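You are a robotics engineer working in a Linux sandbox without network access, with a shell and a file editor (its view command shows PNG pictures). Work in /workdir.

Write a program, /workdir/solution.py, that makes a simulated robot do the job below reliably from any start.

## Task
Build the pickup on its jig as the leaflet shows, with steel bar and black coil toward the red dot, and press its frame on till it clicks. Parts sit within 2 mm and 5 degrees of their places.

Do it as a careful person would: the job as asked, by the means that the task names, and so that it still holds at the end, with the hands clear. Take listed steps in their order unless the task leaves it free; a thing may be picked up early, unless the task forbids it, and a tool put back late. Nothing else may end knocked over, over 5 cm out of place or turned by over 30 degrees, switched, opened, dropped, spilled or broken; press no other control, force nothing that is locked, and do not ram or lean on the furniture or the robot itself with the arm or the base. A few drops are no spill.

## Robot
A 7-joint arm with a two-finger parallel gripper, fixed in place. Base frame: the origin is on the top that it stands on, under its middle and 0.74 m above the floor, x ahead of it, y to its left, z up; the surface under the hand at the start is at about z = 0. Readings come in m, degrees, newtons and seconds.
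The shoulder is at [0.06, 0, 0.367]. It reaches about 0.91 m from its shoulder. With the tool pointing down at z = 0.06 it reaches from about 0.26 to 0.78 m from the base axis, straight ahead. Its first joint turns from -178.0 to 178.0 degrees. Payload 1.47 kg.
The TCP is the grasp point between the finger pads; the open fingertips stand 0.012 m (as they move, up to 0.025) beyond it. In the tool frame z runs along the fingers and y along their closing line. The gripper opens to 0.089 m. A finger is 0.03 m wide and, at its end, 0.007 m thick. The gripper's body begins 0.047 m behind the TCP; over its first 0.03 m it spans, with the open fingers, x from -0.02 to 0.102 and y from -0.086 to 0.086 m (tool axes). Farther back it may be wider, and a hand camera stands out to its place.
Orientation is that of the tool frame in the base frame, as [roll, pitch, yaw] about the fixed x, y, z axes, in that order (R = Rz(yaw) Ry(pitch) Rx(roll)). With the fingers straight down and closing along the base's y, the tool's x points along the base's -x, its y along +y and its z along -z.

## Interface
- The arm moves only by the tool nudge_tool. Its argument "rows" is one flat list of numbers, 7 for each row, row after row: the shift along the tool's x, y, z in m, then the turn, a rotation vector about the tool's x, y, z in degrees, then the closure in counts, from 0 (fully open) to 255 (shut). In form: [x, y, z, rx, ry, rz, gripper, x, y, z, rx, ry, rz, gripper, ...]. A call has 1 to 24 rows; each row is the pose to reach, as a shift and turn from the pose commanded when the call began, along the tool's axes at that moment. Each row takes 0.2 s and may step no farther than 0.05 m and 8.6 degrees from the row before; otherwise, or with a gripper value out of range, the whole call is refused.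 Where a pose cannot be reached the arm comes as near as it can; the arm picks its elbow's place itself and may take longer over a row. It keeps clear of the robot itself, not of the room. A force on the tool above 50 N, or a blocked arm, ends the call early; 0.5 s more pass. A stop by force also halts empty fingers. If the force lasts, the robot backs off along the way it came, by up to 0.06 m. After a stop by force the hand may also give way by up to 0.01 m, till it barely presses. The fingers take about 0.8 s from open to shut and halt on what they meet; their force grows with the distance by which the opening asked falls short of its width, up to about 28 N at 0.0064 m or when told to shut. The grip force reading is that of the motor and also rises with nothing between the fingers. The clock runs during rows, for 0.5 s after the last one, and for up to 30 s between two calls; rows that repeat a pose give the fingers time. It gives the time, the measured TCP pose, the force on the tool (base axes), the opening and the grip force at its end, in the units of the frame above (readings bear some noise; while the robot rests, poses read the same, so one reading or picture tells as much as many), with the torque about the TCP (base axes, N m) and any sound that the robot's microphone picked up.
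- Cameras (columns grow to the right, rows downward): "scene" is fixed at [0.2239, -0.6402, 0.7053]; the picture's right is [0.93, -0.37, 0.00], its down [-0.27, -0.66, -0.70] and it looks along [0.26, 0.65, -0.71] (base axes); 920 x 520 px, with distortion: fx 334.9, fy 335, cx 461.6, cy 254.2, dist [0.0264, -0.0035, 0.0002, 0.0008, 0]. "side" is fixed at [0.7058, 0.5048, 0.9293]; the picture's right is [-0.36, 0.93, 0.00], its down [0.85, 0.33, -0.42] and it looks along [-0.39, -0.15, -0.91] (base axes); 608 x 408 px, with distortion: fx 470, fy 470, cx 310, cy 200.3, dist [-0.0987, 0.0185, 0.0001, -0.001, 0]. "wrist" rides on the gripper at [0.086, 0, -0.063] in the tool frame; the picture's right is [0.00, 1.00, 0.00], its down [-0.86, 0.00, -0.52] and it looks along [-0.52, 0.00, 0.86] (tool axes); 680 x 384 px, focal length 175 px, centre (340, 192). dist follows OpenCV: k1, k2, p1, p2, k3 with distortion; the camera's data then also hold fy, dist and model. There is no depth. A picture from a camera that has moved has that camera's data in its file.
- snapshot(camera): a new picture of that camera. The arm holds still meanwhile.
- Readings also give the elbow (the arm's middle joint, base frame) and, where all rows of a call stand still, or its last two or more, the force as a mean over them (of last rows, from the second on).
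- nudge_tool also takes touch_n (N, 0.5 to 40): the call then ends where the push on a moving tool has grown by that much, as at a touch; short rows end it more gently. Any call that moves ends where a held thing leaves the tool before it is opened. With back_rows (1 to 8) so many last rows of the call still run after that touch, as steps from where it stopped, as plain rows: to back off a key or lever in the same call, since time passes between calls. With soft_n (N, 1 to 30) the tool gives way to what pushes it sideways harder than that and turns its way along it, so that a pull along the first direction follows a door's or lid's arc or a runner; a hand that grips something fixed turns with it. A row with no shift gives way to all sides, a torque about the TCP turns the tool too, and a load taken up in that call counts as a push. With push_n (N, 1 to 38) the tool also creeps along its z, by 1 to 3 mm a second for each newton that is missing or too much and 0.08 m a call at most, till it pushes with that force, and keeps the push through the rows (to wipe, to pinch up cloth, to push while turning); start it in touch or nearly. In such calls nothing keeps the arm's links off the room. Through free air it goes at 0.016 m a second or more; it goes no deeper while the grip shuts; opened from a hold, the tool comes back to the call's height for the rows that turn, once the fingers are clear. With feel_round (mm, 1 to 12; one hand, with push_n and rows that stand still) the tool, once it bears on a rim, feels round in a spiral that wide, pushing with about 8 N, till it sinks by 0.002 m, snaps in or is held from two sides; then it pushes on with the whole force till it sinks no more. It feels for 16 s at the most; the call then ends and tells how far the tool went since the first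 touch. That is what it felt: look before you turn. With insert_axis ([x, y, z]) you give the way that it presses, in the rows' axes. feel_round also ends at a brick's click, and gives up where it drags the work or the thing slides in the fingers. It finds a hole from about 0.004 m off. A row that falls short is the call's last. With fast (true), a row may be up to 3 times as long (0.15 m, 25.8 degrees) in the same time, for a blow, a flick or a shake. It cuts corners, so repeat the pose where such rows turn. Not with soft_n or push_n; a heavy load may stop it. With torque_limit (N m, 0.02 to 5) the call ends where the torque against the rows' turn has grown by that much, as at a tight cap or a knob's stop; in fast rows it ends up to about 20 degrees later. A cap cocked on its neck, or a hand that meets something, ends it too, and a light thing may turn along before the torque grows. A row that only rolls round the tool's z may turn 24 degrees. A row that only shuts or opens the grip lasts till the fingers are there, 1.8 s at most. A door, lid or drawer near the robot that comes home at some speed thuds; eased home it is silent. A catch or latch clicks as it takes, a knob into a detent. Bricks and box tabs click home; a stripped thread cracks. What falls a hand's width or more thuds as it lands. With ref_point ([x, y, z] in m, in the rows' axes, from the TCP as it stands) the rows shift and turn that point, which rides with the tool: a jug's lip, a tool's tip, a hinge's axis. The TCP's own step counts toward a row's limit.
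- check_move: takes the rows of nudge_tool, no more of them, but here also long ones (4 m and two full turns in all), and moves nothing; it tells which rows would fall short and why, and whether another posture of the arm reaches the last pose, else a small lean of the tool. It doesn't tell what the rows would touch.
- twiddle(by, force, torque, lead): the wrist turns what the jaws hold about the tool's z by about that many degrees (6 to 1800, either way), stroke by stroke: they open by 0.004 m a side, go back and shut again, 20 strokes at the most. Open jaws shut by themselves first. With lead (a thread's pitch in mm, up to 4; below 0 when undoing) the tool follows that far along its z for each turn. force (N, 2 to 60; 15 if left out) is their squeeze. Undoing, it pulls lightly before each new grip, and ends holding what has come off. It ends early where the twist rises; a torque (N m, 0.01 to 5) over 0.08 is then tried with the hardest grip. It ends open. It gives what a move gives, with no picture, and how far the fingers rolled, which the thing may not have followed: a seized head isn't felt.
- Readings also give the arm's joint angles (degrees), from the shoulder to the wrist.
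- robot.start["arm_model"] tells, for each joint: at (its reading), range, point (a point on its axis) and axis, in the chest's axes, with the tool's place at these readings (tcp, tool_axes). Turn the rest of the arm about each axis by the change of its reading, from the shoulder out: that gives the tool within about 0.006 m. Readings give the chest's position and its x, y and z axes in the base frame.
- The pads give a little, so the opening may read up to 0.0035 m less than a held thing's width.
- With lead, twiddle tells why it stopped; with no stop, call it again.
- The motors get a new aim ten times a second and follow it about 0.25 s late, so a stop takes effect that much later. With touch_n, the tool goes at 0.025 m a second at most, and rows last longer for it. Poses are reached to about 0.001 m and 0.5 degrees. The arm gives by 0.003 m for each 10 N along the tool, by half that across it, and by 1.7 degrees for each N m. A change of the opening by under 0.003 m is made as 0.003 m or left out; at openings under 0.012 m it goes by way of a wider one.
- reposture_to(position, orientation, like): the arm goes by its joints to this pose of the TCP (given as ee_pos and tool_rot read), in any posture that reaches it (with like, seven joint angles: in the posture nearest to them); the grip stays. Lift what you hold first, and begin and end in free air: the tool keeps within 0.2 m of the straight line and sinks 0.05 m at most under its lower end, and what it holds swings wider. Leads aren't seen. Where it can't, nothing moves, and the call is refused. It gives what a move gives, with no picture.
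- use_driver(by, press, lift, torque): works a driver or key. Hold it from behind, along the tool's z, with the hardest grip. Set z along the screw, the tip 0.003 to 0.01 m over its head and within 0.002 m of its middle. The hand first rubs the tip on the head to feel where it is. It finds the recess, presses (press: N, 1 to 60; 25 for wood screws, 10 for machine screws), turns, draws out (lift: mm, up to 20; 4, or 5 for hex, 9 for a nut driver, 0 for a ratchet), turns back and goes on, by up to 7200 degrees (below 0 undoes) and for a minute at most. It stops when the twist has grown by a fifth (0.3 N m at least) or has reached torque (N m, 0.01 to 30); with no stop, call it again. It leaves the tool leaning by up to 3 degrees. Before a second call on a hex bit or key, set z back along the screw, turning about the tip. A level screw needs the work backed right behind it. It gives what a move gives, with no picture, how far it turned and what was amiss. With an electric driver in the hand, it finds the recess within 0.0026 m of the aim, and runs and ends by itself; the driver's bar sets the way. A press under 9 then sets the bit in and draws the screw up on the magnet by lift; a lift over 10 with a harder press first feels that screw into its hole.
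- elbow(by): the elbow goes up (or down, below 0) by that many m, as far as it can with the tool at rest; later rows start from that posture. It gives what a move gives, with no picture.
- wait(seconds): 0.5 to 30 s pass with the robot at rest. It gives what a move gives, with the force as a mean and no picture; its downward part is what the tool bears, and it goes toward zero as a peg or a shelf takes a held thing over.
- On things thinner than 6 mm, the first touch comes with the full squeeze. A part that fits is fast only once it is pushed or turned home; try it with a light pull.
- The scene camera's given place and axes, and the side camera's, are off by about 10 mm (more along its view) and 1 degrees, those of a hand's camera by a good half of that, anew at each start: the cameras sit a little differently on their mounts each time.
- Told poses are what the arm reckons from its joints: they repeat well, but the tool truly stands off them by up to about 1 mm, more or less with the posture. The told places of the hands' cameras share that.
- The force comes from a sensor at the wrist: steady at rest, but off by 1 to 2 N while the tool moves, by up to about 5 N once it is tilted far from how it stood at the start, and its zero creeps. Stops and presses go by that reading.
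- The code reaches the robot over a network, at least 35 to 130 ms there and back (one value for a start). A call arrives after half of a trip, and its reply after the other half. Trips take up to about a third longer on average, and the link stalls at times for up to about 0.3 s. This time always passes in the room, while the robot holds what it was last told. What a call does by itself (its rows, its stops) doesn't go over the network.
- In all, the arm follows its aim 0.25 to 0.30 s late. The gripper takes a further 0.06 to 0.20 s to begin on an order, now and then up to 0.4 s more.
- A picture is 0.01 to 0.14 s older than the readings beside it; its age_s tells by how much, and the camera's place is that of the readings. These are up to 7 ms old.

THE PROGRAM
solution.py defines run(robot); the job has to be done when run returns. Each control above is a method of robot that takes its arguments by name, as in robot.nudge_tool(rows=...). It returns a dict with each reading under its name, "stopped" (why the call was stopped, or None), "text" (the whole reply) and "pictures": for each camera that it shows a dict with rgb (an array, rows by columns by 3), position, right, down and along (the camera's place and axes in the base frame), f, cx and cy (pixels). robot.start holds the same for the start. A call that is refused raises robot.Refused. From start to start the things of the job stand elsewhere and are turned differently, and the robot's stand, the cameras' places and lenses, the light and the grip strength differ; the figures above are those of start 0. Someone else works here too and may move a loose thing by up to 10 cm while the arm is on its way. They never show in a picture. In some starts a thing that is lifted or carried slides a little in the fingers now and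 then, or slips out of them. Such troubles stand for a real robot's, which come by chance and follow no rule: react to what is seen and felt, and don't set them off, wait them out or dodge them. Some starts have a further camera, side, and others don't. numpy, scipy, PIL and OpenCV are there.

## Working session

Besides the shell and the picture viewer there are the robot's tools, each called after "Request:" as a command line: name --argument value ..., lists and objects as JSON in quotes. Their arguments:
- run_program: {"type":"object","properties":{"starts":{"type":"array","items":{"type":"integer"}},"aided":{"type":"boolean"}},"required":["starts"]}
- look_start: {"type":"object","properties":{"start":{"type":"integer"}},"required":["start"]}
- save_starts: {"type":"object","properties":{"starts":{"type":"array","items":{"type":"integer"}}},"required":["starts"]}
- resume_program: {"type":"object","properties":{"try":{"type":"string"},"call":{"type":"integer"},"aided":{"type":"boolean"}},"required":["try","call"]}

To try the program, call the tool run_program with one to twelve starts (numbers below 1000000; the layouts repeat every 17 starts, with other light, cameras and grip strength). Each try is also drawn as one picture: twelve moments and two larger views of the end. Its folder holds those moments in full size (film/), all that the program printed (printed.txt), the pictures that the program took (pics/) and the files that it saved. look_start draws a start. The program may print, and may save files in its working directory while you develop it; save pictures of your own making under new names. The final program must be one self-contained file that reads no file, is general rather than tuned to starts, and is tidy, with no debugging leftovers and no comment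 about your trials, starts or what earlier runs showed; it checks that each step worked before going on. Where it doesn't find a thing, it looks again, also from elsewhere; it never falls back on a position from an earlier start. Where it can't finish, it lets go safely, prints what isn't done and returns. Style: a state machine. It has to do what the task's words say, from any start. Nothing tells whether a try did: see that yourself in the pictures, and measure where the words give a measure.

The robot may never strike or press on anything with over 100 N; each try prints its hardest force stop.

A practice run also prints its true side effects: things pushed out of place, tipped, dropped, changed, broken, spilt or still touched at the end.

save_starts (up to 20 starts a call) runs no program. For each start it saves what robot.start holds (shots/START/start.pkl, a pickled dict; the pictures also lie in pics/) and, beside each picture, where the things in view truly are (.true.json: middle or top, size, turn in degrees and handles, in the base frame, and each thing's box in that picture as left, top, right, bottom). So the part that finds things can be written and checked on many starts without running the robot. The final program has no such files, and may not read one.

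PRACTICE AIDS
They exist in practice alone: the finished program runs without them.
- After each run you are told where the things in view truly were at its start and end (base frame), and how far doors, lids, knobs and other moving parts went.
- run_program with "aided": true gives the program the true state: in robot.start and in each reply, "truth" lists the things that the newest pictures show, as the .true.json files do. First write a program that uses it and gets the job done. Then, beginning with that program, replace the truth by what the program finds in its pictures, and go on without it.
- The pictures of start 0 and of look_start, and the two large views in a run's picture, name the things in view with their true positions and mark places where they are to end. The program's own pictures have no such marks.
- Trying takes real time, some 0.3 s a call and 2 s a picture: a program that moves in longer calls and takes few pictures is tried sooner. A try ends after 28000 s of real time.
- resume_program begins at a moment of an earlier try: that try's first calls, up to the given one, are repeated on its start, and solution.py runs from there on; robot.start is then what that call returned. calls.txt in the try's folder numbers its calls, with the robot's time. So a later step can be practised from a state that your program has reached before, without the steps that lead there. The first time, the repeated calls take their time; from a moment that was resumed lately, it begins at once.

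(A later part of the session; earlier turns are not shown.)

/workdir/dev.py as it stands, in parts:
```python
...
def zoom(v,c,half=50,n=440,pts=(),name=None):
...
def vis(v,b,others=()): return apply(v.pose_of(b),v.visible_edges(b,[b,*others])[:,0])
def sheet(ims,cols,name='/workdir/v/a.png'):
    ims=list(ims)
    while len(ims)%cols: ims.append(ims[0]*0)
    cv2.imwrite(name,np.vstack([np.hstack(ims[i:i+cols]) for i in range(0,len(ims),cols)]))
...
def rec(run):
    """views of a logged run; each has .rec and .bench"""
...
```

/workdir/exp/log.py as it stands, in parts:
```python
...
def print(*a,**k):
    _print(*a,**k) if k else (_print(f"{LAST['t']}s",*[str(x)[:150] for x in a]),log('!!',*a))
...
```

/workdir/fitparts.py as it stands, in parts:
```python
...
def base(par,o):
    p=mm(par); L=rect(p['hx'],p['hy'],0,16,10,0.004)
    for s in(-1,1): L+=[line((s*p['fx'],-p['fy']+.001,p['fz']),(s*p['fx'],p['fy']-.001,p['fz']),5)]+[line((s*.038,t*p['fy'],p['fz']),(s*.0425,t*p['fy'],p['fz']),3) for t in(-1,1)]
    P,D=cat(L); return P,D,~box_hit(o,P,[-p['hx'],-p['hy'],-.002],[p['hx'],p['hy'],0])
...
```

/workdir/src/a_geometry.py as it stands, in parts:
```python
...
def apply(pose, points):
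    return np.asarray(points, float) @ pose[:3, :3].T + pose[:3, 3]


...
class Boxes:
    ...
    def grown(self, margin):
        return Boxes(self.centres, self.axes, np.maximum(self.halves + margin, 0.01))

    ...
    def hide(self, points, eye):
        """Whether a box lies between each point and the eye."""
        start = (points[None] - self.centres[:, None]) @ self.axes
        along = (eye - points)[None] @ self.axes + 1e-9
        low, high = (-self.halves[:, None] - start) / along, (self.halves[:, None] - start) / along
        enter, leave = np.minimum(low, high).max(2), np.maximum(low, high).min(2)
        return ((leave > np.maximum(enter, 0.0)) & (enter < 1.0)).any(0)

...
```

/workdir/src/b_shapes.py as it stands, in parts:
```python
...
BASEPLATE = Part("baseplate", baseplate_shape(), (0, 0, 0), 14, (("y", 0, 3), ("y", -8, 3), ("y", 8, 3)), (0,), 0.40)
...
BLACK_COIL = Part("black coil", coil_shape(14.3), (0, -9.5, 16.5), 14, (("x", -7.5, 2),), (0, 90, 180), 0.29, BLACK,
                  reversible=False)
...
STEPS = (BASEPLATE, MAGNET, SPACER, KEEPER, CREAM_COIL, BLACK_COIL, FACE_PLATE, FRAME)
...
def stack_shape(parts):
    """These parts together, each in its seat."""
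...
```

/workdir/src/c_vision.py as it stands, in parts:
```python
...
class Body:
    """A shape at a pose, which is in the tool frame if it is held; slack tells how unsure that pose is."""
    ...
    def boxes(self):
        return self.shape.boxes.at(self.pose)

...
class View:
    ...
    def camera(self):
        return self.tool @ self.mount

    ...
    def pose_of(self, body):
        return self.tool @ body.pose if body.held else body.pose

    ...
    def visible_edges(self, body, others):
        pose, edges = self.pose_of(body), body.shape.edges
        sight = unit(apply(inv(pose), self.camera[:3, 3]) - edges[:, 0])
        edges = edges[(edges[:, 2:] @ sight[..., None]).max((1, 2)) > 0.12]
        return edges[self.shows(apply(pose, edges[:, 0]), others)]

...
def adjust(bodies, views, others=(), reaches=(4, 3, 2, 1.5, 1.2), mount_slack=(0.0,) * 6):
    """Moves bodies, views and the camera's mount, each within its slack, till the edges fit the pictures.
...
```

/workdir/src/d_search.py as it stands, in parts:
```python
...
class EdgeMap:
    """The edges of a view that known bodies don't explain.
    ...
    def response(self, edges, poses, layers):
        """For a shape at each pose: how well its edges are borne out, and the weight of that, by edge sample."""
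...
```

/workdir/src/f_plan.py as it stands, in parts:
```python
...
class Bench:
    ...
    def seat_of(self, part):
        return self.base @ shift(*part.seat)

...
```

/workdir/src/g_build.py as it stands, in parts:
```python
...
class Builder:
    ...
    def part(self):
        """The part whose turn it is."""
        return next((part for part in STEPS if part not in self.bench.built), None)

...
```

```bash
cd /workdir && for s in 41 36 38; do echo == $s; cut -c1-200 runs/022_start$s/log.txt | sed -n '/inspect black coil/,$p' | grep -v 'stop stopped in row .*force on the tool' | head -90; done
```

```text
== 41
[905.1s c661 v88] inspect black coil q [  24   23  -17  132   15   27 -105]
   examine 0.55 [111.7 101.5   2.5 -18.1   0.1  92. ]
   plan (array([  50., -110.,    0.,   -0.,    0.,    0.]), 18.4, 4.5, array([  0. ,   0. ,  32.4, 180. ,   0. ,   0. ]), 'tilt', 18)
[919.2s c672 v91] take black coil q [ 56  49 -39 101  42  46  36]
   share [65]
   gap 18.0 [-0.1  0.8 -0.3]
[946.2s c692 v92] relay black coil q [ 37  42 -14 118  14   5 -78]
[960.1s c699 v92] inspect black coil q [ 31  37 -31 121  36  32 -27]
   examine 0.76 [  51.4 -109.2   -0.6    2.4    0.5    0.2]
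   plan (True, 64, 4.0, array([ -0. ,  -7.5,  22.3, 180. ,   0. ,  90. ]), 'tilt', 0)
[974.6s c711 v95] take black coil q [ 52  50 -54 115  58  47 103]
   share [68]
   gap 63.5 [ 0.4  0.7 -0.1]
[1006.9s c733 v96] align black coil q [  12   36  -13  121   19   24 -106]
   in hand grid [-0.   0.4  0.   4.   0.  -0. ]
   share [56 83 67] [ 0.1 -0.7 -0.2 -0.5  0.1 -0. ]
   insert [ 0.2  0.3 -0.4] [-1.7 -0.1  3.7]
[1020.4s c743 v97] check black coil q [ 26  22 -15 133  15  26 -92]
   share [75 86]
   seated? black coil True [ 0.2  0.4 -0.5  1.3 -0.2  0.2]
[1025.3s c749 v99] inspect face plate q [  19   23  -15  132   12   26 -105]
   examine 0.45 [169.9 -89.9  15.8  -0.7  -0.1   0. ]
   plan (True, 68, 4.0, array([ -0. ,   0. ,  15.3, 180. ,   0. ,  90. ]), 'tilt', 0)
[1040.6s c761 v102] take face plate q [ 34  52 -38  96  41  48  18]
   share [83]
   gap 67.5 [0.2 0.8 0. ]
[1060.5s c773 v103] align face plate q [  12   51  -14   90   17   41 -100]
   in hand grid [ 0.  0.  0.  0.  0. -0.]
   share [78 91 43] [ 0.   0.1  0.4  0.  -0.3  0.6]
   insert [ 0.6  0.5 -0. ] [-0.2  0.9  3.6]
[1076.1s c785 v104] check face plate q [ 30  22 -16 133  13  26 -87]
   share [73 90]
   seated? face plate True [ 0.7  0.4 -0.   0.4 -0.2 -0.1]
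[1081.2s c791 v106] inspect frame q [ 25  20 -19 136  15  26 -86]
   examine 0.7 [  -0.  -178.9    0.2   -0.1   -0.   155.2]
   plan (True, 42, 4.0, array([  0. ,   0. ,  36.1, 180. ,   0. ,   0. ]), 'tilt', 0)
[1096.5s c803 v109] take frame q [ 40  32 -44 133  46  31  19]
   share [96]
   gap 42.0 [0.7 0.7 0.2]
[1116.2s c818 v110] align frame q [ 27  35 -33 130  43  27 -17]
   in hand grid [ 0.  0.  0.  0. -0.  0.]
   share [85 91 61] [-0.6 -0.2 -0.1  0.2  0.1 -0. ]
   insert [-0.3 -0.4 17.8] [ 0.   0.7 -0.3]
   in hand grid [ 0.  0.  0. -0.  0. -0.]
   share [89 90 58] [-0. -0.  0.  0. -0.  0.]
   insert [-0.2 -0.3  1.6] [-0.8  1.   1.4]
     bear 46.3 42.0 [-2.5  0.6  5.1]
     bear 46.2 42.0 [-3.4  0.4  7.6]
     bear 46.1 42.0 [-2.2 -0.3  9.1]
     bear 46.0 42.0 [-2.5 -0.5 13.1]
     bear 45.9 42.0 [-3.3 -0.6 15.7]
     bear 45.8 42.0 [-3.7 -0.5 19.4]
   heard snap
     bear 45.1 42.0 [-3.6 -0.1 19.8]
[1165.7s c860 v112] check frame q [ 48  25 -33 131  27  30  -7]
   share [87 93]
   seated? frame True [-0.5 -0.4  0.1 -0.1  0.1 -0.1]
[1169.7s c865 v114] press  q [ 51  18 -33 144  27  23  -5]
[1169.7s c865 v114] finish  q [ 51  18 -33 144  27  23  -5]
!! The pickup is built and its frame has clicked.
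== 36
[486.4s c369 v53] inspect black coil q [  8  18  14 140 -11  23 112]
   examine 0.72 [133.   54.1  11.9 -20.1   5.5 104.1]
   plan (array([  25., -135.,    0.,   -0.,    0.,   -0.]), 18.4, 4.5, array([  0. ,   0. ,  26.7, 180. ,   0. ,   0. ]), 'tilt', 21)
[501.2s c381 v56] take black coil q [-24  44  40 111 -43  41 -38]
   share [79]
   gap 18.0 [-0.2  0.1  0.2]
[526.2s c401 v57] relay black coil q [-13  40  26 120 -89  18 -16]
[538.4s c407 v57] inspect black coil q [-39  28  28 137 -37  22  22]
   examine 0.78 [  25.6 -134.8    0.2    2.1    0.2    0.2]
   plan (True, 64, 4.0, array([ -0. ,  -7.5,  22.3, 180. ,   0. ,  90. ]), 'tilt', 0)
[551.7s c418 v60] take black coil q [-14  23   9 135  -9  22 163]
   share [80]
   gap 63.5 [0.  0.3 0.3]
[574.6s c432 v61] align black coil q [-56  40  43 133 -61  30 -53]
   in hand grid [0. 0. 0. 0. 0. 0.]
   share [68 91 58] [ 0.1  0.2  0.6 -0.3 -0.3  0. ]
   insert [0.  0.2 0.3] [-1.6 -0.4  6.1]
[596.6s c451 v62] check black coil q [-50  30  56 140 -50  32 -43]
   share [71 90]
   seated? black coil True [ 0.2 -0.4 -0.5 -1.8  0.   0.1]
[601.4s c457 v64] inspect face plate q [-57  31  56 139 -51  33 -59]
   examine 0.51 [170.  -89.9  16.4   0.   -0.    0. ]
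   plan (True, 68, 4.0, array([ -0. ,   0. ,  15.3, 180. ,   0. ,  90. ]), 'tilt', 0)
[629.0s c473 v67] take face plate q [ -23   45   25  100  -27   41 -124]
   share [93]
   gap 67.6 [-0.1  0.4  0.4]
[653.0s c493 v68] align face plate q [-14  44  15 105 -19  33 -77]
   in hand grid [ 0.  0.  0. -0.  0.  0.]
   share [93 85 68] [ 0.3  0.7  0.4 -0.4  0.1  0.1]
   insert [0.6 0.4 0.4] [-0.4  0.6  3.5]
[673.6s c511 v69] check face plate q [-11  16  23 143 -16  23 -65]
   share [78 97]
   seated? face plate True [ 0.4  0.4  0.1 -1.  -0.7 -0.2]
[678.1s c516 v71] inspect frame q [-19  16  23 142 -16  24 -83]
   examine 0.58 [-138.1   49.7   14.4   19.2  -11.4  119.1]
   plan (array([  25., -135.,   -0.,   -0.,    0.,    0.]), 42, 4.5, array([  0. ,   0. ,  25.4, 180. ,   0. ,   0. ]), 'tilt', 22)
[692.7s c527 v74] take frame q [-11  10  38 161 -28  12 134]
   share [95]
   gap 42.0 [-0.3  0.2  3.1]
[723.9s c550 v75] relay frame q [-45  47  60 140 -47  49 -65]
[737.6s c557 v75] inspect frame q [-42  30  32 136 -41  23  25]
   examine 0.79 [  26.  -134.7    0.7    0.     0.     0.2]
   plan (True, 42, 4.0, array([  0. ,   0. ,  36.1, 180. ,   0. ,   0. ]), 'tilt', 0)
[751.9s c569 v78] take frame q [-17  24  12 134 -12  23 165]
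   share [97]
   gap 42.0 [-0.2  0.3  0.5]
[780.0s c591 v79] align frame q [-45  32  34 135 -45  24  27]
   in hand grid [-0. -0.  0. -0. -0. -0.]
   share [81 88 67] [-0.5 -0.4 -0.1 -0.2  0.2 -0.2]
   insert [ 0.8 -0.3 18.3] [-0.1  0.4 -0.1]
   in hand grid [ 0.  0.  0.  0. -0. -0.]
   share [85 95 64] [ 0.2 -0.   0.1  0.1 -0.1  0. ]
   insert [0.3 0.1 1.8] [-0.6  0.3  1.1]
     bear 47.5 42.0 [-2.1 -0.4  6.2]
     bear 47.4 42.0 [-3.4 -0.6  9.2]
     bear 47.3 42.0 [-2.1  0.5 10.9]
     bear 47.2 42.0 [-2.7 -1.3 16.2]
     bear 47.1 42.0 [-3.3 -0.7 18.7]
   heard snap
     bear 46.3 42.0 [-3.5 -1.4 21.6]
[820.6s c626 v81] check frame q [-35  21  45 142 -35  27  40]
   share [82 95]
   seated? frame True [-0.3  0.1  0.4  0.3  0.3 -0. ]
[825.1s c632 v83] press  q [-37  14  47 153 -34  20  41]
[825.1s c632 v83] finish  q [-37  14  47 153 -34  20  41]
!! The pickup is built and its frame has clicked.
== 38
[618.8s c457 v60] inspect black coil q [ -2  10   8 152  -5  18 -89]
   examine 0.81 [ -66.2 -143.8   -0.     0.7   -0.   113.7]
   plan (True, 64, 4.0, array([  0. ,  -7.5,  22.3, 180. ,   0. , -90. ]), 'tilt', 0)
[632.1s c467 v63] take black coil q [-17   5   5 166  -1   9  50]
   share [82]
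   gap 63.5 [0.6 0.  0. ]
[657.7s c487 v64] align black coil q [ -9  16   0 164  -4   0 -29]
   in hand grid [0. 0. 0. 0. 0. 0.]
   share [75 98 56] [-0.2  0.3 -0.1  1.6  0.   0.1]
   insert [ 0.1  0.  -0.3] [-1.1 -0.1  5.1]
[681.2s c505 v65] check black coil q [ 26  10 -11 153   1  18 104]
   share [52 96]
[686.0s c511 v67] inspect black coil q [ 30  11  -5 151   3  18 102]
   examine -0.94 [   1.1   -9.4   52.8 -179.    -0.5   -0.5]
!! Setback in 'inspect': the black coil isn't where it was
[701.4s c523 v70] recover black coil q [ -5  10  18 154 -10  17 -97]
[704.8s c525 v70] survey black coil q [  -6    2   22  154   -2   24 -103]
   audit [92.]
   seated? cream coil True [-0.3  1.1  0.3  1.3 -0.  -0.1]
   audit [77.]
   seated? steel bar True [-0.8  0.2 -0.5 -2.4 -0.  -0.3]
   found black coil:[-9, -97, 0, 0, 0, -3] face plate:[169, -90, 16, 2, 0, 0] frame:[62, -134, 0, 0, 0, 108]
[766.3s c571 v82] inspect black coil q [  30   24  -33  118   19   43 -105]
   examine 0.74 [ -9.1 -96.7  -0.1  -0.2   0.3  -2.7]
   plan (array([  25., -260.,    0.,   -0.,    0.,   -0.]), 18.4, 4.5, array([  0. ,   0. ,  26.7, 180. ,   0. ,   0. ]), 'tilt', 0)
[785.6s c583 v85] take black coil q [ 63  22 -54 153  53  22  40]
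   share [78]
   gap 18.0 [ 0.3  0.  -0.4]
[810.5s c603 v86] relay black coil q [ 39  24 -28 151  54  13 -38]
[820.8s c609 v86] inspect black coil q [ 18  29 -35 139  46  23 -57]
   examine 0.83 [  25.6 -260.1   -0.     2.2   -0.1   -0.2]
   plan (True, 64, 4.0, array([  0. ,  -7.5,  22.3, 180. ,   0. , -90. ]), 'tilt', 0)
[835.4s c621 v89] take black coil q [ 45  43 -63 139  67  41  89]
   share [78]
   gap 63.5 [ 0.1  0.  -0.4]
[853.2s c634 v90] align black coil q [ 28  40 -46 135  64  31  20]
   in hand grid [0. 0. 0. 0. 0. 0.]
   share [84 98 64] [-0.3  0.3  0.1  1.7  0.1  0.2]
   insert [0.3 0.6 0.2] [0.  0.3 0.9]
[877.5s c654 v91] check black coil q [ 85  24 -63 150  47  27  71]
   share [67 98]
   seated? black coil True [ 0.4  1.1  0.2  3.9 -0.5 -0.3]
[881.2s c659 v93] inspect face plate q [ 88  28 -58 144  51  31  86]
   examine 0.61 [169.6 -89.9  16.2   0.    0.1   0. ]
   plan (True, 68, 4.0, array([ -0. ,   0. ,  15.3, 180. ,   0. ,  90. ]), 'tilt', 0)
[906.0s c676 v96] take face plate q [ 26  38 -24 113  26  35 125]
   share [95]
   gap 67.6 [ 0.3  0.3 -0.4]
[931.7s c694 v97] align face plate q [-15  38  15 118 -20  27 -74]
   in hand grid [-0.   1.5  0.   0.   0.   0. ]
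   share [88 96 65] [ 0.2  1.   0.  -0.2 -0.3  0.7]
   insert [ 0.7 -0.3  0.1] [-0.8  0.2  5.3]
[952.8s c712 v98] check face plate q [-14  10  27 152 -11  19 -66]
   share [70 93]
   seated? face plate True [ 0.5 -0.3 -0.3  0.1 -0.6 -0.3]
[957.6s c718 v100] inspect frame q [-19   6  24 157  -8  17 -68]
   examine 0.83 [  62.  -134.     0.5    0.1    0.1  -71.5]
   plan (True, 42, 4.0, array([  0. ,   0. ,  36.1, 180. ,   0. ,   0. ]), 'tilt', 0)
[972.6s c730 v103] take frame q [  5  19 -10 142   9  19  67]
   share [98]
   gap 41.8 [ 1.6 -0.1  1.8]
[996.6s c751 v104] align frame q [  3  24  -7 142  11  15  58]
   in hand grid [ 0.  0.  0.  0. -0. -0.]
   share [88 85 73] [-0.2 -0.3  0.1  0.  -0.1 -0.6]
   insert [-0.   0.2 20. ] [ 0.6  0.1 -0.8]
   in hand grid [-0.  0.  0. -0. -0.  0.]
   share [83 84 61] [ 0.2 -0.1  0.2  0.  -0.2  0.1]
   insert [ 0.5 -0.1  1.7] [-0.7 -0.1  0.8]
     bear 47.4 41.8 [-1.9 -0.3  4.8]
     bear 47.3 41.8 [-2.9 -0.6  7.9]
     bear 47.2 41.8 [-2.6 -0.1  9.8]
     bear 47.1 41.8 [-3.3 -1.6 14.7]
     bear 47.0 41.8 [-3.  -1.2 16.7]
     bear 46.9 41.8 [-3.7 -0.6 21.5]
   heard snap
     bear 45.9 41.8 [-3.4 -0.6 21.4]
[1041.2s c788 v106] check frame q [ 10   8   5 152  -2  20  17]
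   share [78 94]
   seated? frame True [-0.1  0.5  0.4  0.3  0.2  0.2]
[1044.8s c793 v108] press  q [ 12   3   7 164  -2  14  20]
[1044.8s c793 v108] finish  q [ 12   3   7 164  -2  14  20]
!! The pickup is built and its frame has clicked.
```

View /workdir/runs/022_start36/film.png

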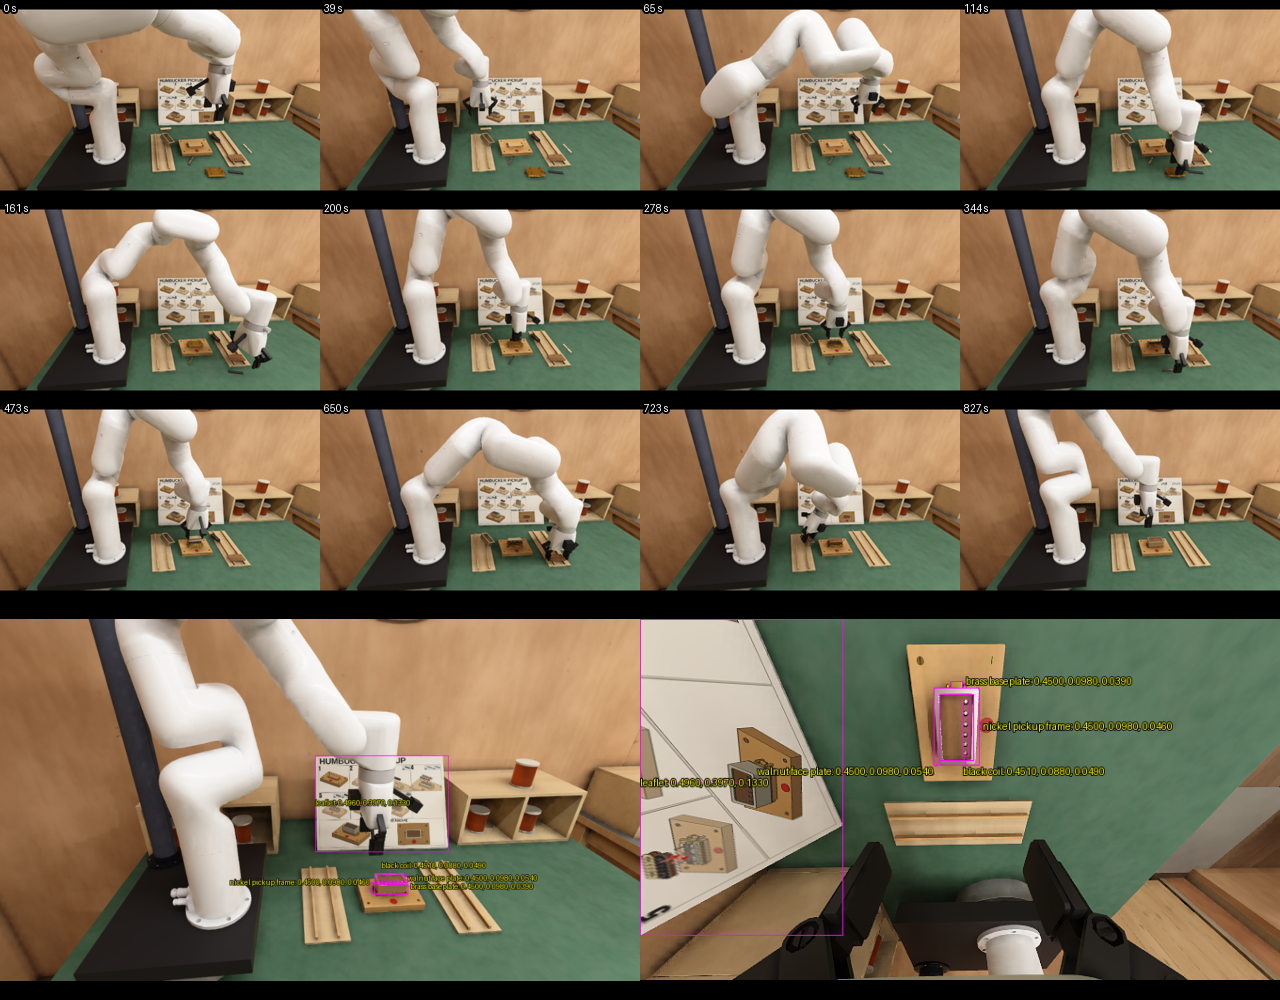

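```bash
cd /workdir && export OMP_NUM_THREADS=1; cat > t1.py <<'EOF'
from dev import *
A=rec('022_start35'); ims=[]
for k in (68,119,120,137):
    v=A[k]; b=v.bench; H=Body(BLACK_COIL.shape,v.rec['held'],held=True); c=apply(v.pose_of(H),(0,0,3))
    ims.append(zoom(v,c,45,400))
for k in (68,119,120,137):
    v=A[k]; b=v.bench; H=Body(BLACK_COIL.shape,v.rec['held'],held=True); c=apply(v.pose_of(H),(0,0,3))
    ims.append(zoom(v,c,45,400,[vis(v,H)]))
for k in (138,139,140,141):
    v=A[k]; ims.append(zoom(v,v.bench.base[:3,3]+(0,0,20),45,400))
A=rec('022_start38')
for k in (64,65,66,67):
    v=A[k]; ims.append(zoom(v,v.bench.base[:3,3]+(0,0,20),45 if k==64 else 120,400))
sheet([np.clip(i*1.3,0,255).astype(np.uint8) for i in ims],4)
EOF
python3 t1.py
```

```text
(no output)
```

View /workdir/v/a.png

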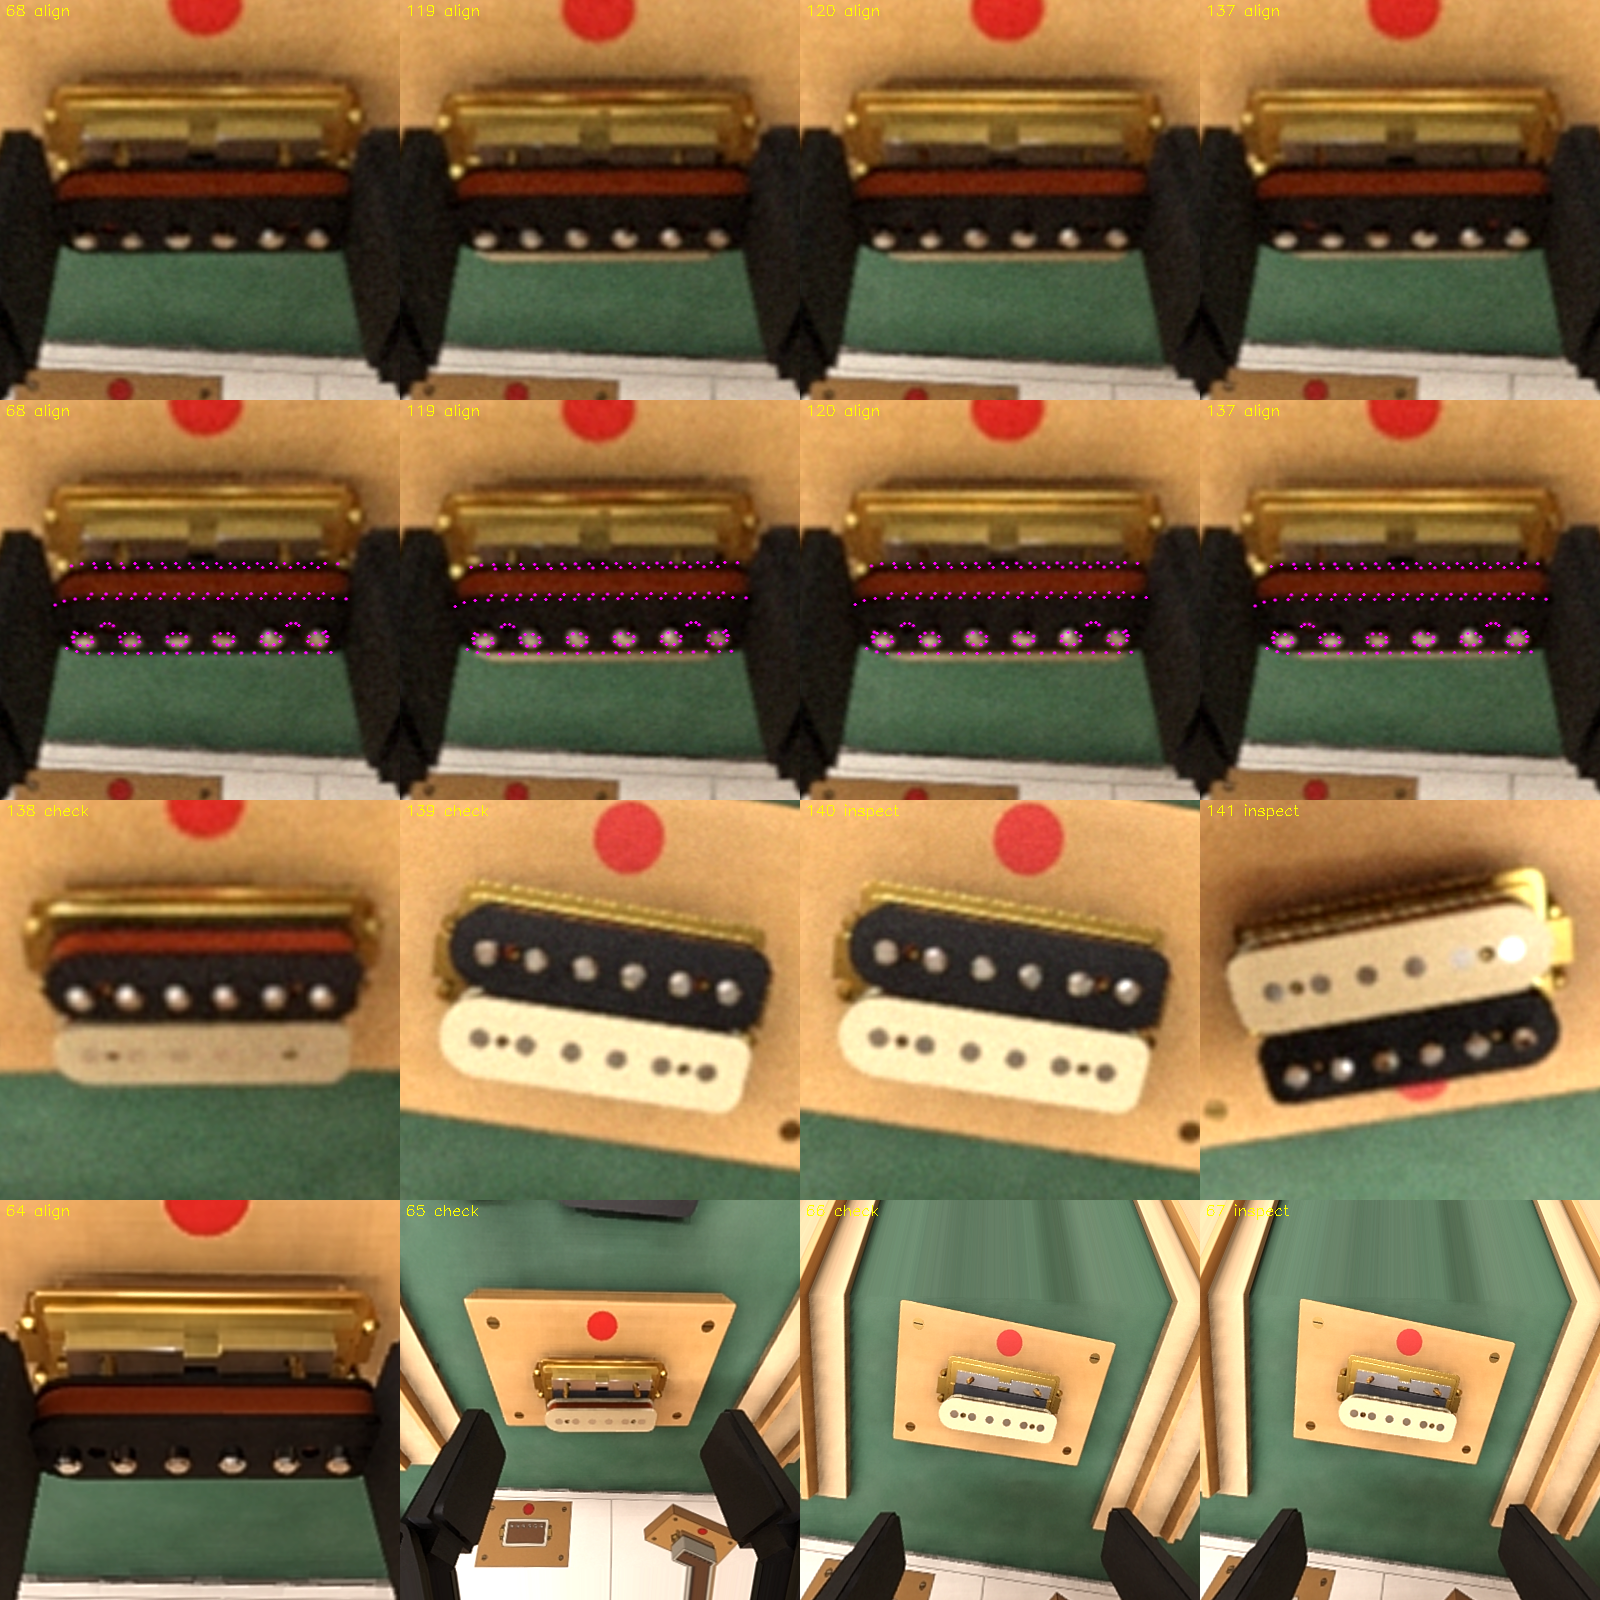

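```bash
cd /workdir && for d in runs/02[12]_*; do echo == $d; grep -A4 -E '\] align' $d/log.txt | grep -E 'align|grid|share|insert|left' | sed -E 's/ q \[.*//; s/in hand grid//' | tr -s ' ' | tr '\n' ' ' | sed 's/\[[0-9.]*s c[0-9]* /\n/g'; echo; done | cut -c1-200
```

```text
== runs/021_start41

v17] align baseplate  [ 0. 0. 0. 0. -0. -0.]  share [71 83] [-0.2 -0.2 -0.4 -0.4 0.3 0.4]  insert [ 0.6 0. -0.6] [0. 0.8 2.2] 
v28] align magnet  [ 0. -0. 0. -0. 0. 0.]  share [90 92 66] [-0.2 -0.1 0.1 -0. -0.2 -0. ]  insert [0.3 0.2 0.1] [-0.3 0.4 2.8] 
v55] align spacer  [-0. -0. 0. -0. 0. 0.]  share [88 76 58] [ 0.1 0.1 0. -1.7 0.1 -0.2]  insert [0. 0.1 0.7] [0.5 0.5 0.1] 
v62] align steel bar  [-0. 0. 0. 0. -0. 0.]  share [92 72 62] [ 0.2 -0.3 -0.1 -0.9 -0. -0.1]  insert [ 0.4 -0.5 -0.1] [-1.8 0.5 3.9] 
v73] align cream coil  [ 0. -0.4 0. -4. -0. -0. ]  share [53 82 66] [ 0.2 -0.6 -0.7 -1.5 -0.1 0.2]  insert [0.1 0.6 0. ] [-1.7 1.2 4.4] 
== runs/022_start35

v21] align baseplate  [-0. 0. 0. -0. 0. -0.]  share [77 85] [-0.4 -0.3 -0.5 -0.7 -0.7 0. ]  insert [-0.4 -0.2 -0.9] [-0.3 0.1 1. ] 
v32] align magnet  [-0. 0. -0. 0. -0. 0.]  share [81 93 75] [ 0.2 -0.2 -0.1 -0.1 0.2 -0.1]  insert [ 0.4 0.4 -0.2] [-0.9 0.1 3.7] 
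v43] align spacer  [ 0. 0. -0. 0. 0. 0.]  share [86 88 76] [ 0.2 -0.2 -0.2 0.4 -0.1 -0.1]  insert [ 0.1 0.6 -0.2] [0. 0.5 1.4] 
v50] align steel bar  [-0. 0. 0. -0. 0. -0.]  share [89 97 73] [-0.1 -0.2 0.1 -0.2 0.1 0.2]  insert [ 0.1 0.5 -0.4] [-0.9 -0.3 3.6] 
v57] align cream coil  [-0. -0.4 0. -4. 0. -0. ]  share [74 94 61] [-0.2 -0.3 -0. -0.2 -0.2 -0.3]  insert [0. 0.6 0. ] [-1.8 -0.3 6.4] 
v68] align black coil  [-0. 1.9 0. 4. 0. 0. ]  share [39 96 58] [-0.2 2.7 -1.4 2.3 -0.3 -0.2] !! Setback in 'align': the black coil has slid too far in the fingers 
v85] align black coil  [ 0. 1.9 0. 4. -0. 0. ]  share [33 96 62] [-0.1 2.6 -1.3 2.6 -0.1 -0. ] !! Setback in 'align': the black coil has slid too far in the fingers 
v102] align black coil  [ 0. 1.9 0. 4. -0. 0. ]  share [36 97 61] [-0.2 2.5 -1.2 2.6 -0.3 -0.5] !! Setback in 'align': the black coil has slid too far in the fingers 
v119] align black coil  [ 0. 0. 0. -0. -0. -0.]  share [60 97 50] [-0.3 -0.1 0.2 1.2 0.2 -0.3]  insert [ 0.9 0.2 10.5] [-0.4 0.2 1.5] 
v137] align black coil  [ 0. 0. 0. -0. 0. 0.]  share [53 98 57] [-0.2 -0.2 0. 0.4 -0.1 -0.3]  insert [-0.1 -0.3 0.2] [-1.1 0.2 1.5] 
== runs/022_start36

v17] align baseplate  [ 0. 0. 0. -0. 0. 0.]  share [67 91] [ 0. -0.2 0.2 -0.2 -0.3 0. ]  insert [ 0.4 -0.7 -0.6] [-0.7 0. 4.2] 
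v24] align magnet  [0. 0. 0. 0. 0. 0.]  share [90 96 84] [-0.3 -0.4 0.1 0. 1. -0.2]  insert [ 0.9 -0.3 1.3] [-0.2 0.1 0.8] 
v32] align spacer  [ 0. -1.7 0. -4. -0. -0. ]  share [95 95 75] [ 0.2 0.2 0.9 -0.7 -0.2 0.1]  insert [ 0.1 0.2 -0.2] [-1.2 -0.2 5.8] 
v43] align steel bar  [ 0. 0. -0. 0. -0. -0.]  share [92 86 71] [ 0.2 0. 0.2 1.1 -0.1 -0.2]  insert [ 0.4 -0.5 -0.1] [-0.9 -0.1 4.7] 
v50] align cream coil  [-0. 0. -0. 0. 0. 0.]  share [69 97 69] [-0.3 -0.5 0.5 1. 0.2 0.1]  insert [0.3 0.1 0.1] [-2. -0.4 4.9] 
v61] align black coil  [0. 0. 0. 0. 0. 0.]  share [68 91 58] [ 0.1 0.2 0.6 -0.3 -0.3 0. ]  insert [0. 0.2 0.3] [-1.6 -0.4 6.1] 
v68] align face plate  [ 0. 0. 0. -0. 0. 0.]  share [93 85 68] [ 0.3 0.7 0.4 -0.4 0.1 0.1]  insert [0.6 0.4 0.4] [-0.4 0.6 3.5] 
v79] align frame  [-0. -0. 0. -0. -0. -0.]  share [81 88 67] [-0.5 -0.4 -0.1 -0.2 0.2 -0.2]  insert [ 0.8 -0.3 18.3] [-0.1 0.4 -0.1] 
== runs/022_start38

v17] align baseplate  [ 0. -0. 0. 0. 0. -0.]  share [69 80] [-0.1 -0.3 -0.2 -0. 0.1 -0.3]  insert [ 0.5 -0.3 -0.9] [-0.1 -0.2 0.7] 
v24] align magnet  [-0. 0. 0. 0. 0. 0.]  share [100 93 79] [-0.8 -0.5 0.4 0.1 2.1 -0.1]  insert [ 0.2 -0.4 0.3] [0.2 0.2 0.9] 
v31] align spacer  [-0. 0. 0. 0. -0. 0.]  share [96 94 79] [ 0.2 0.3 0.2 0.6 0.1 -0.2]  insert [ 0.2 0. -0.4] [-1.3 -0.8 6.7] 
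v46] align steel bar  [ 0. 0. 0. 0. -0. 0.]  share [89 89 65] [ 0.2 -0. 0.2 1.4 0.1 -0.3]  insert [ 0.4 0.1 -0.2] [-2.4 -0.6 7.1] 
v57] align cream coil  [ 0. 0. 0. -0. -0. -0.]  share [85 88 74] [ 0.1 0.3 0.1 0.4 0.3 -0.1]  insert [ 0.4 0.2 -0. ] [-1.7 -0.2 5.9] 
v64] align black coil  [0. 0. 0. 0. 0. 0.]  share [75 98 56] [-0.2 0.3 -0.1 1.6 0. 0.1]  insert [ 0.1 0. -0.3] [-1.1 -0.1 5.1] 
v90] align black coil  [0. 0. 0. 0. 0. 0.]  share [84 98 64] [-0.3 0.3 0.1 1.7 0.1 0.2]  insert [0.3 0.6 0.2] [0. 0.3 0.9] 
v97] align face plate  [-0. 1.5 0. 0. 0. 0. ]  share [88 96 65] [ 0.2 1. 0. -0.2 -0.3 0.7]  insert [ 0.7 -0.3 0.1] [-0.8 0.2 5.3] 
v104] align frame  [ 0. 0. 0. 0. -0. -0.]  share [88 85 73] [-0.2 -0.3 0.1 0. -0.1 -0.6]  insert [-0. 0.2 20. ] [ 0.6 0.1 -0.8] 
== runs/022_start41

v17] align baseplate  [ 0. -0. -0. -0. 0. 0.]  share [56 88] [-0.1 -0.2 -0.1 0. -0. 0.1]  insert [ 0.7 0.4 -0.7] [0.2 0.4 1.8] 
v28] align magnet  [ 0. 0. 0. 0. -0. 0.]  share [76 92 76] [-0.3 -0.2 0.2 -0. 0.7 -0.1]  insert [ 0.1 -0.2 0.1] [0.4 0.7 2.4] 
v39] align spacer  [-0. -1.9 0. -8. 0. 0. ]  share [95 79 68] [ 0.2 -0.6 0.2 -1. -0.1 -0. ]  insert [ 0.2 0.2 -0. ] [-1.8 0.5 6.6] 
v46] align steel bar  [ 0. 0. 0. -0. -0. 0.]  share [97 77 64] [ 0.2 -0.1 -0.1 0.5 -0.1 0.1]  insert [ 0.4 0.4 -0.3] [-1.1 0.1 4.1] 
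v57] align cream coil  stop stopped in row 7: the held thing left the tool; the commande [504.6 104.9 85.4] [-0.2 0.5 -0.2] !! Setback in 'align': stopped in row 7: the held thing left the tool; the c
v85] align cream coil  [-0. 1.5 -1.5 -0. 0. -0. ]  share [77 81 61] [ 0. 0.2 -2.6 0.3 0.3 -0.2]  insert [0.5 0.2 0.4] [-2.4 0.2 4.8] 
v96] align black coil  [-0. 0.4 0. 4. 0. -0. ]  share [56 83 67] [ 0.1 -0.7 -0.2 -0.5 0.1 -0. ]  insert [ 0.2 0.3 -0.4] [-1.7 -0.1 3.7] 
v103] align face plate  [ 0. 0. 0. 0. 0. -0.]  share [78 91 43] [ 0. 0.1 0.4 0. -0.3 0.6]  insert [ 0.6 0.5 -0. ] [-0.2 0.9 3.6] 
v110] align frame  [ 0. 0. 0. 0. -0. 0.]  share [85 91 61] [-0.6 -0.2 -0.1 0.2 0.1 -0. ]  insert [-0.3 -0.4 17.8] [ 0. 0.7 -0.3] 
```

```bash
cd /workdir && export OMP_NUM_THREADS=1; cat > t3.py <<'EOF'
from dev import *
from multiprocessing import Pool
cv2.setNumThreads(1)
def scores(b,built,part,views,maps):
    st=[Body(stack_shape(tuple(built)),b.base)] if built else []
    below=[b.jig,*st]
    body=Body(part.shape,b.seat_of(part),(.7,.7,.5,1,.5,.7))
    sh=adjust([body,b.jig],views,st,reaches=(2,1.5,1.2))[0]
    a=[];h=[]
    for v,m in zip(views,maps):
        m.eye=v.camera[:3,3]
        e=v.visible_edges(body,[body,*below]); ag,w=m.response(e,body.pose[None],m.fine); a.append(np.c_[ag[0],w[0]])
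        for o in below:
            e=v.visible_edges(o,below); e=e[body.boxes.grown(-1).hide(apply(o.pose,e[:,0]),v.camera[:3,3])]
            if len(e): ag,w=m.response(e,o.pose[None],m.fine); h.append(np.c_[ag[0],w[0]])
    a=np.concatenate(a).sum(0); h=np.concatenate(h or [np.zeros((1,2))]); n=len(h); h=h.sum(0)
    return sh,a[0]/a[1]/part.clarity,h[0]/(h[1]+3),n
def job(r):
    A=rec(r); out=[]
    for k in range(len(A)-1):
        if A[k].rec['state']=='check' and A[k+1].rec['state']=='check':
            b=A[k].bench; views=A[k:k+2]; i=next(i for i,p in enumerate(STEPS) if p not in b.built)
            for use in (views,views[:1],views[1:]):
                maps=[EdgeMap(v) for v in use]
                out.append((i,1,len(use)+(use[0] is views[1])*2,r,k,*scores(b,b.built,STEPS[i],use,maps)))
                if i<7: out.append((i+1,0,len(use)+(use[0] is views[1])*2,r,k,*scores(b,b.built+[STEPS[i]],STEPS[i+1],use,maps)))
        if A[k].rec['state']=='calibrate' and k==3:
            b=A[14].bench; use=A[3:5]
            for v in use: v.mount=A[14].mount
            out.append((0,0,2,r,k,*scores(b,[],BASEPLATE,use,[EdgeMap(v) for v in use])))
    return out
if __name__=='__main__':
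    R=sum(Pool(2).map(job,sorted(glob.glob('runs/02[1-9]_*'))),[])
    for mode in (2,1,3):
      print('mode',mode)
      for i,p in enumerate(STEPS):
        for pres in (1,0): print(f'{p.name:10s}',pres,' | '.join('%.2f %.2f %.2f'%r[5:8] for r in R if r[:3]==(i,pres,mode)))
EOF
python3 t3.py
```

```text
mode 2
baseplate  1 0.62 0.93 0.01 | 0.70 0.89 0.01 | 0.76 1.00 0.02 | 0.78 1.12 0.02 | 0.64 0.97 0.04
baseplate  0 0.26 0.16 0.55 | 0.29 0.12 0.53 | 0.42 0.09 0.53 | 0.32 0.15 0.58 | 0.27 0.14 0.55
magnet     1 0.82 1.41 0.07 | 0.83 1.37 0.07 | 0.87 1.38 0.06 | 0.89 1.42 0.11 | 0.82 1.43 0.07
magnet     0 0.16 0.14 0.00 | 0.27 0.11 0.01 | 0.28 0.19 0.03 | 0.21 0.21 0.07 | 0.20 0.15 0.00
spacer     1 0.87 1.29 0.00 | 0.80 1.23 -0.02 | 0.90 1.46 0.01 | 0.91 1.52 -0.01 | 0.89 1.31 -0.00
spacer     0 0.37 0.52 0.00 | 0.44 0.50 0.00 | 0.44 0.58 0.00 | 0.32 0.61 0.00 | 0.35 0.46 0.00
steel bar  1 0.71 1.08 0.00 | 0.55 0.78 0.04 | 0.78 1.29 0.00 | 0.80 1.58 0.00 | 0.70 1.23 0.00
steel bar  0 0.53 0.46 0.00 | 0.34 0.32 0.00 | 0.62 0.50 0.00 | 0.45 0.45 0.00 | 0.46 0.38 0.00
cream coil 1 0.77 1.29 0.00 | 0.98 1.77 0.03 | 0.82 1.76 0.01 | 0.80 1.50 -0.00 | 0.78 1.25 -0.03
cream coil 0 0.21 0.13 0.33 | 0.30 -0.01 0.32 | 0.41 0.28 0.41 | 0.39 0.28 0.42 | 0.29 0.30 0.42
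black coil 1 0.47 1.69 -0.06 | 0.71 1.87 0.03 | 0.50 0.60 0.31 | 0.63 1.36 -0.04 | 0.75 2.13 -0.01
black coil 0 0.37 0.36 0.33 | 0.33 0.54 0.34 | 0.45 0.53 0.38 | 0.45 0.24 0.38 | 0.36 0.26 0.38
face plate 1 0.75 1.06 0.00 | 0.71 1.12 0.00 | 0.71 1.00 0.01
face plate 0 0.42 1.01 0.32 | 0.54 0.71 0.36 | 0.40 0.42 0.24 | 0.60 0.72 0.30 | 0.33 0.92 0.46
frame      1 0.80 1.37 0.07 | 0.79 1.47 0.07 | 0.75 1.41 0.08
frame      0 0.41 0.31 0.40 | 0.22 0.24 0.42 | 0.33 0.24 0.33
mode 1
baseplate  1 0.56 0.80 0.02 | 0.63 0.88 -0.01 | 0.82 0.95 0.01 | 0.73 1.04 -0.02 | 0.56 0.86 0.01
baseplate  0 
magnet     1 0.80 1.16 0.07 | 0.88 1.16 0.06 | 0.92 1.30 0.06 | 0.94 1.31 0.11 | 0.86 1.17 0.07
magnet     0 0.10 0.05 0.00 | 0.20 0.04 0.01 | 0.27 0.11 0.03 | 0.22 0.16 0.07 | 0.14 0.10 0.00
spacer     1 0.95 1.25 0.01 | 0.96 1.20 -0.02 | 0.90 1.62 0.01 | 0.94 1.60 -0.01 | 0.96 1.26 -0.00
spacer     0 0.42 0.46 0.00 | 0.41 0.39 0.00 | 0.49 0.54 0.00 | 0.32 0.39 0.00 | 0.32 0.45 0.00
steel bar  1 0.81 1.23 0.00 | 0.72 0.58 0.04 | 0.77 1.44 0.00 | 0.83 1.60 0.00 | 0.91 1.42 0.00
steel bar  0 0.71 0.69 0.00 | 0.70 0.50 0.00 | 0.79 0.78 0.00 | 0.65 0.66 0.00 | 0.54 0.60 0.00
cream coil 1 0.78 1.16 0.06 | 0.98 1.69 0.10 | 0.82 1.76 0.06 | 0.81 1.26 -0.03 | 0.68 1.01 -0.00
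cream coil 0 0.27 0.37 0.34 | 0.32 0.02 0.39 | 0.46 0.51 0.48 | 0.46 0.35 0.44 | 0.34 0.42 0.38
black coil 1 0.44 1.75 -0.06 | 0.58 2.01 0.12 | 0.53 0.52 0.34 | 0.69 1.69 -0.02 | 0.74 2.41 0.04
black coil 0 0.32 0.23 0.33 | 0.31 0.77 0.26 | 0.53 0.66 0.34 | 0.43 0.33 0.45 | 0.18 0.04 0.38
face plate 1 0.83 1.18 0.01 | 0.73 1.12 0.01 | 0.74 0.98 0.01
face plate 0 0.39 0.90 0.34 | 0.59 0.77 0.39 | 0.51 0.33 0.27 | 0.55 0.70 0.34 | 0.33 0.95 0.46
frame      1 0.85 1.27 0.11 | 0.83 1.41 0.11 | 0.78 1.22 0.13
frame      0 0.48 0.55 0.46 | 0.35 0.50 0.45 | 0.37 0.40 0.35
mode 3
baseplate  1 0.70 1.01 -0.00 | 0.73 0.92 0.03 | 0.72 1.01 0.03 | 0.83 1.19 0.05 | 0.68 1.05 0.06
baseplate  0 
magnet     1 0.86 1.59 0.00 | 0.91 1.54 0.00 | 0.84 1.49 0.00 | 0.75 1.52 0.00 | 0.82 1.66 0.00
magnet     0 0.32 0.23 0.00 | 0.36 0.17 0.00 | 0.27 0.26 0.00 | 0.20 0.27 0.00 | 0.25 0.20 0.00
spacer     1 0.77 1.34 -0.01 | 0.64 1.24 0.00 | 0.87 1.39 0.00 | 0.82 1.40 0.00 | 0.79 1.35 0.00
spacer     0 0.34 0.53 0.00 | 0.29 0.45 0.00 | 0.43 0.58 0.00 | 0.34 0.71 0.00 | 0.38 0.46 0.00
steel bar  1 0.50 1.00 0.00 | 0.37 0.93 0.00 | 0.80 1.18 0.00 | 0.80 1.53 0.00 | 0.54 1.13 0.00
steel bar  0 0.35 0.28 0.00 | 0.36 0.25 0.00 | 0.47 0.33 0.00 | 0.42 0.30 0.00 | 0.25 0.13 0.00
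cream coil 1 0.83 1.49 -0.03 | 0.99 1.85 -0.03 | 0.81 1.80 -0.02 | 0.80 1.73 0.02 | 0.91 1.47 -0.04
cream coil 0 0.12 0.13 0.31 | 0.30 -0.06 0.27 | 0.32 0.02 0.30 | 0.34 0.21 0.37 | 0.23 0.17 0.46
black coil 1 0.53 1.62 -0.06 | 0.85 1.82 -0.01 | 0.52 0.64 0.26 | 0.60 1.25 -0.05 | 0.74 1.82 -0.04
black coil 0 0.42 0.49 0.32 | 0.35 0.35 0.42 | 0.39 0.39 0.42 | 0.41 0.16 0.35 | 0.59 0.43 0.37
face plate 1 0.61 0.90 0.00 | 0.66 1.11 0.00 | 0.72 1.08 -0.00
face plate 0 0.52 1.04 0.29 | 0.55 0.78 0.32 | 0.49 0.57 0.21 | 0.65 0.73 0.26 | 0.41 0.97 0.44
frame      1 0.79 1.46 0.03 | 0.75 1.52 0.02 | 0.72 1.57 0.01
frame      0 0.35 0.11 0.32 | 0.25 0.16 0.35 | 0.25 0.12 0.31
```

```bash
cd /workdir && export OMP_NUM_THREADS=1; cat > t1.py <<'EOF'
from dev import *
ims=[]
for r in ('022_start38','022_start36','022_start35'):
    A=rec(r); ks=[k+1 for k in range(len(A)-1) if A[k].rec['state']=='check' and A[k+1].rec['state']=='check']
    for k in ks[:4]:
        v=A[k]; b=v.bench; ims.append(zoom(v,b.base[:3,3]+(0,0,12),48,400))
sheet(ims,4)
EOF
python3 t1.py
```

```text
(no output)
```

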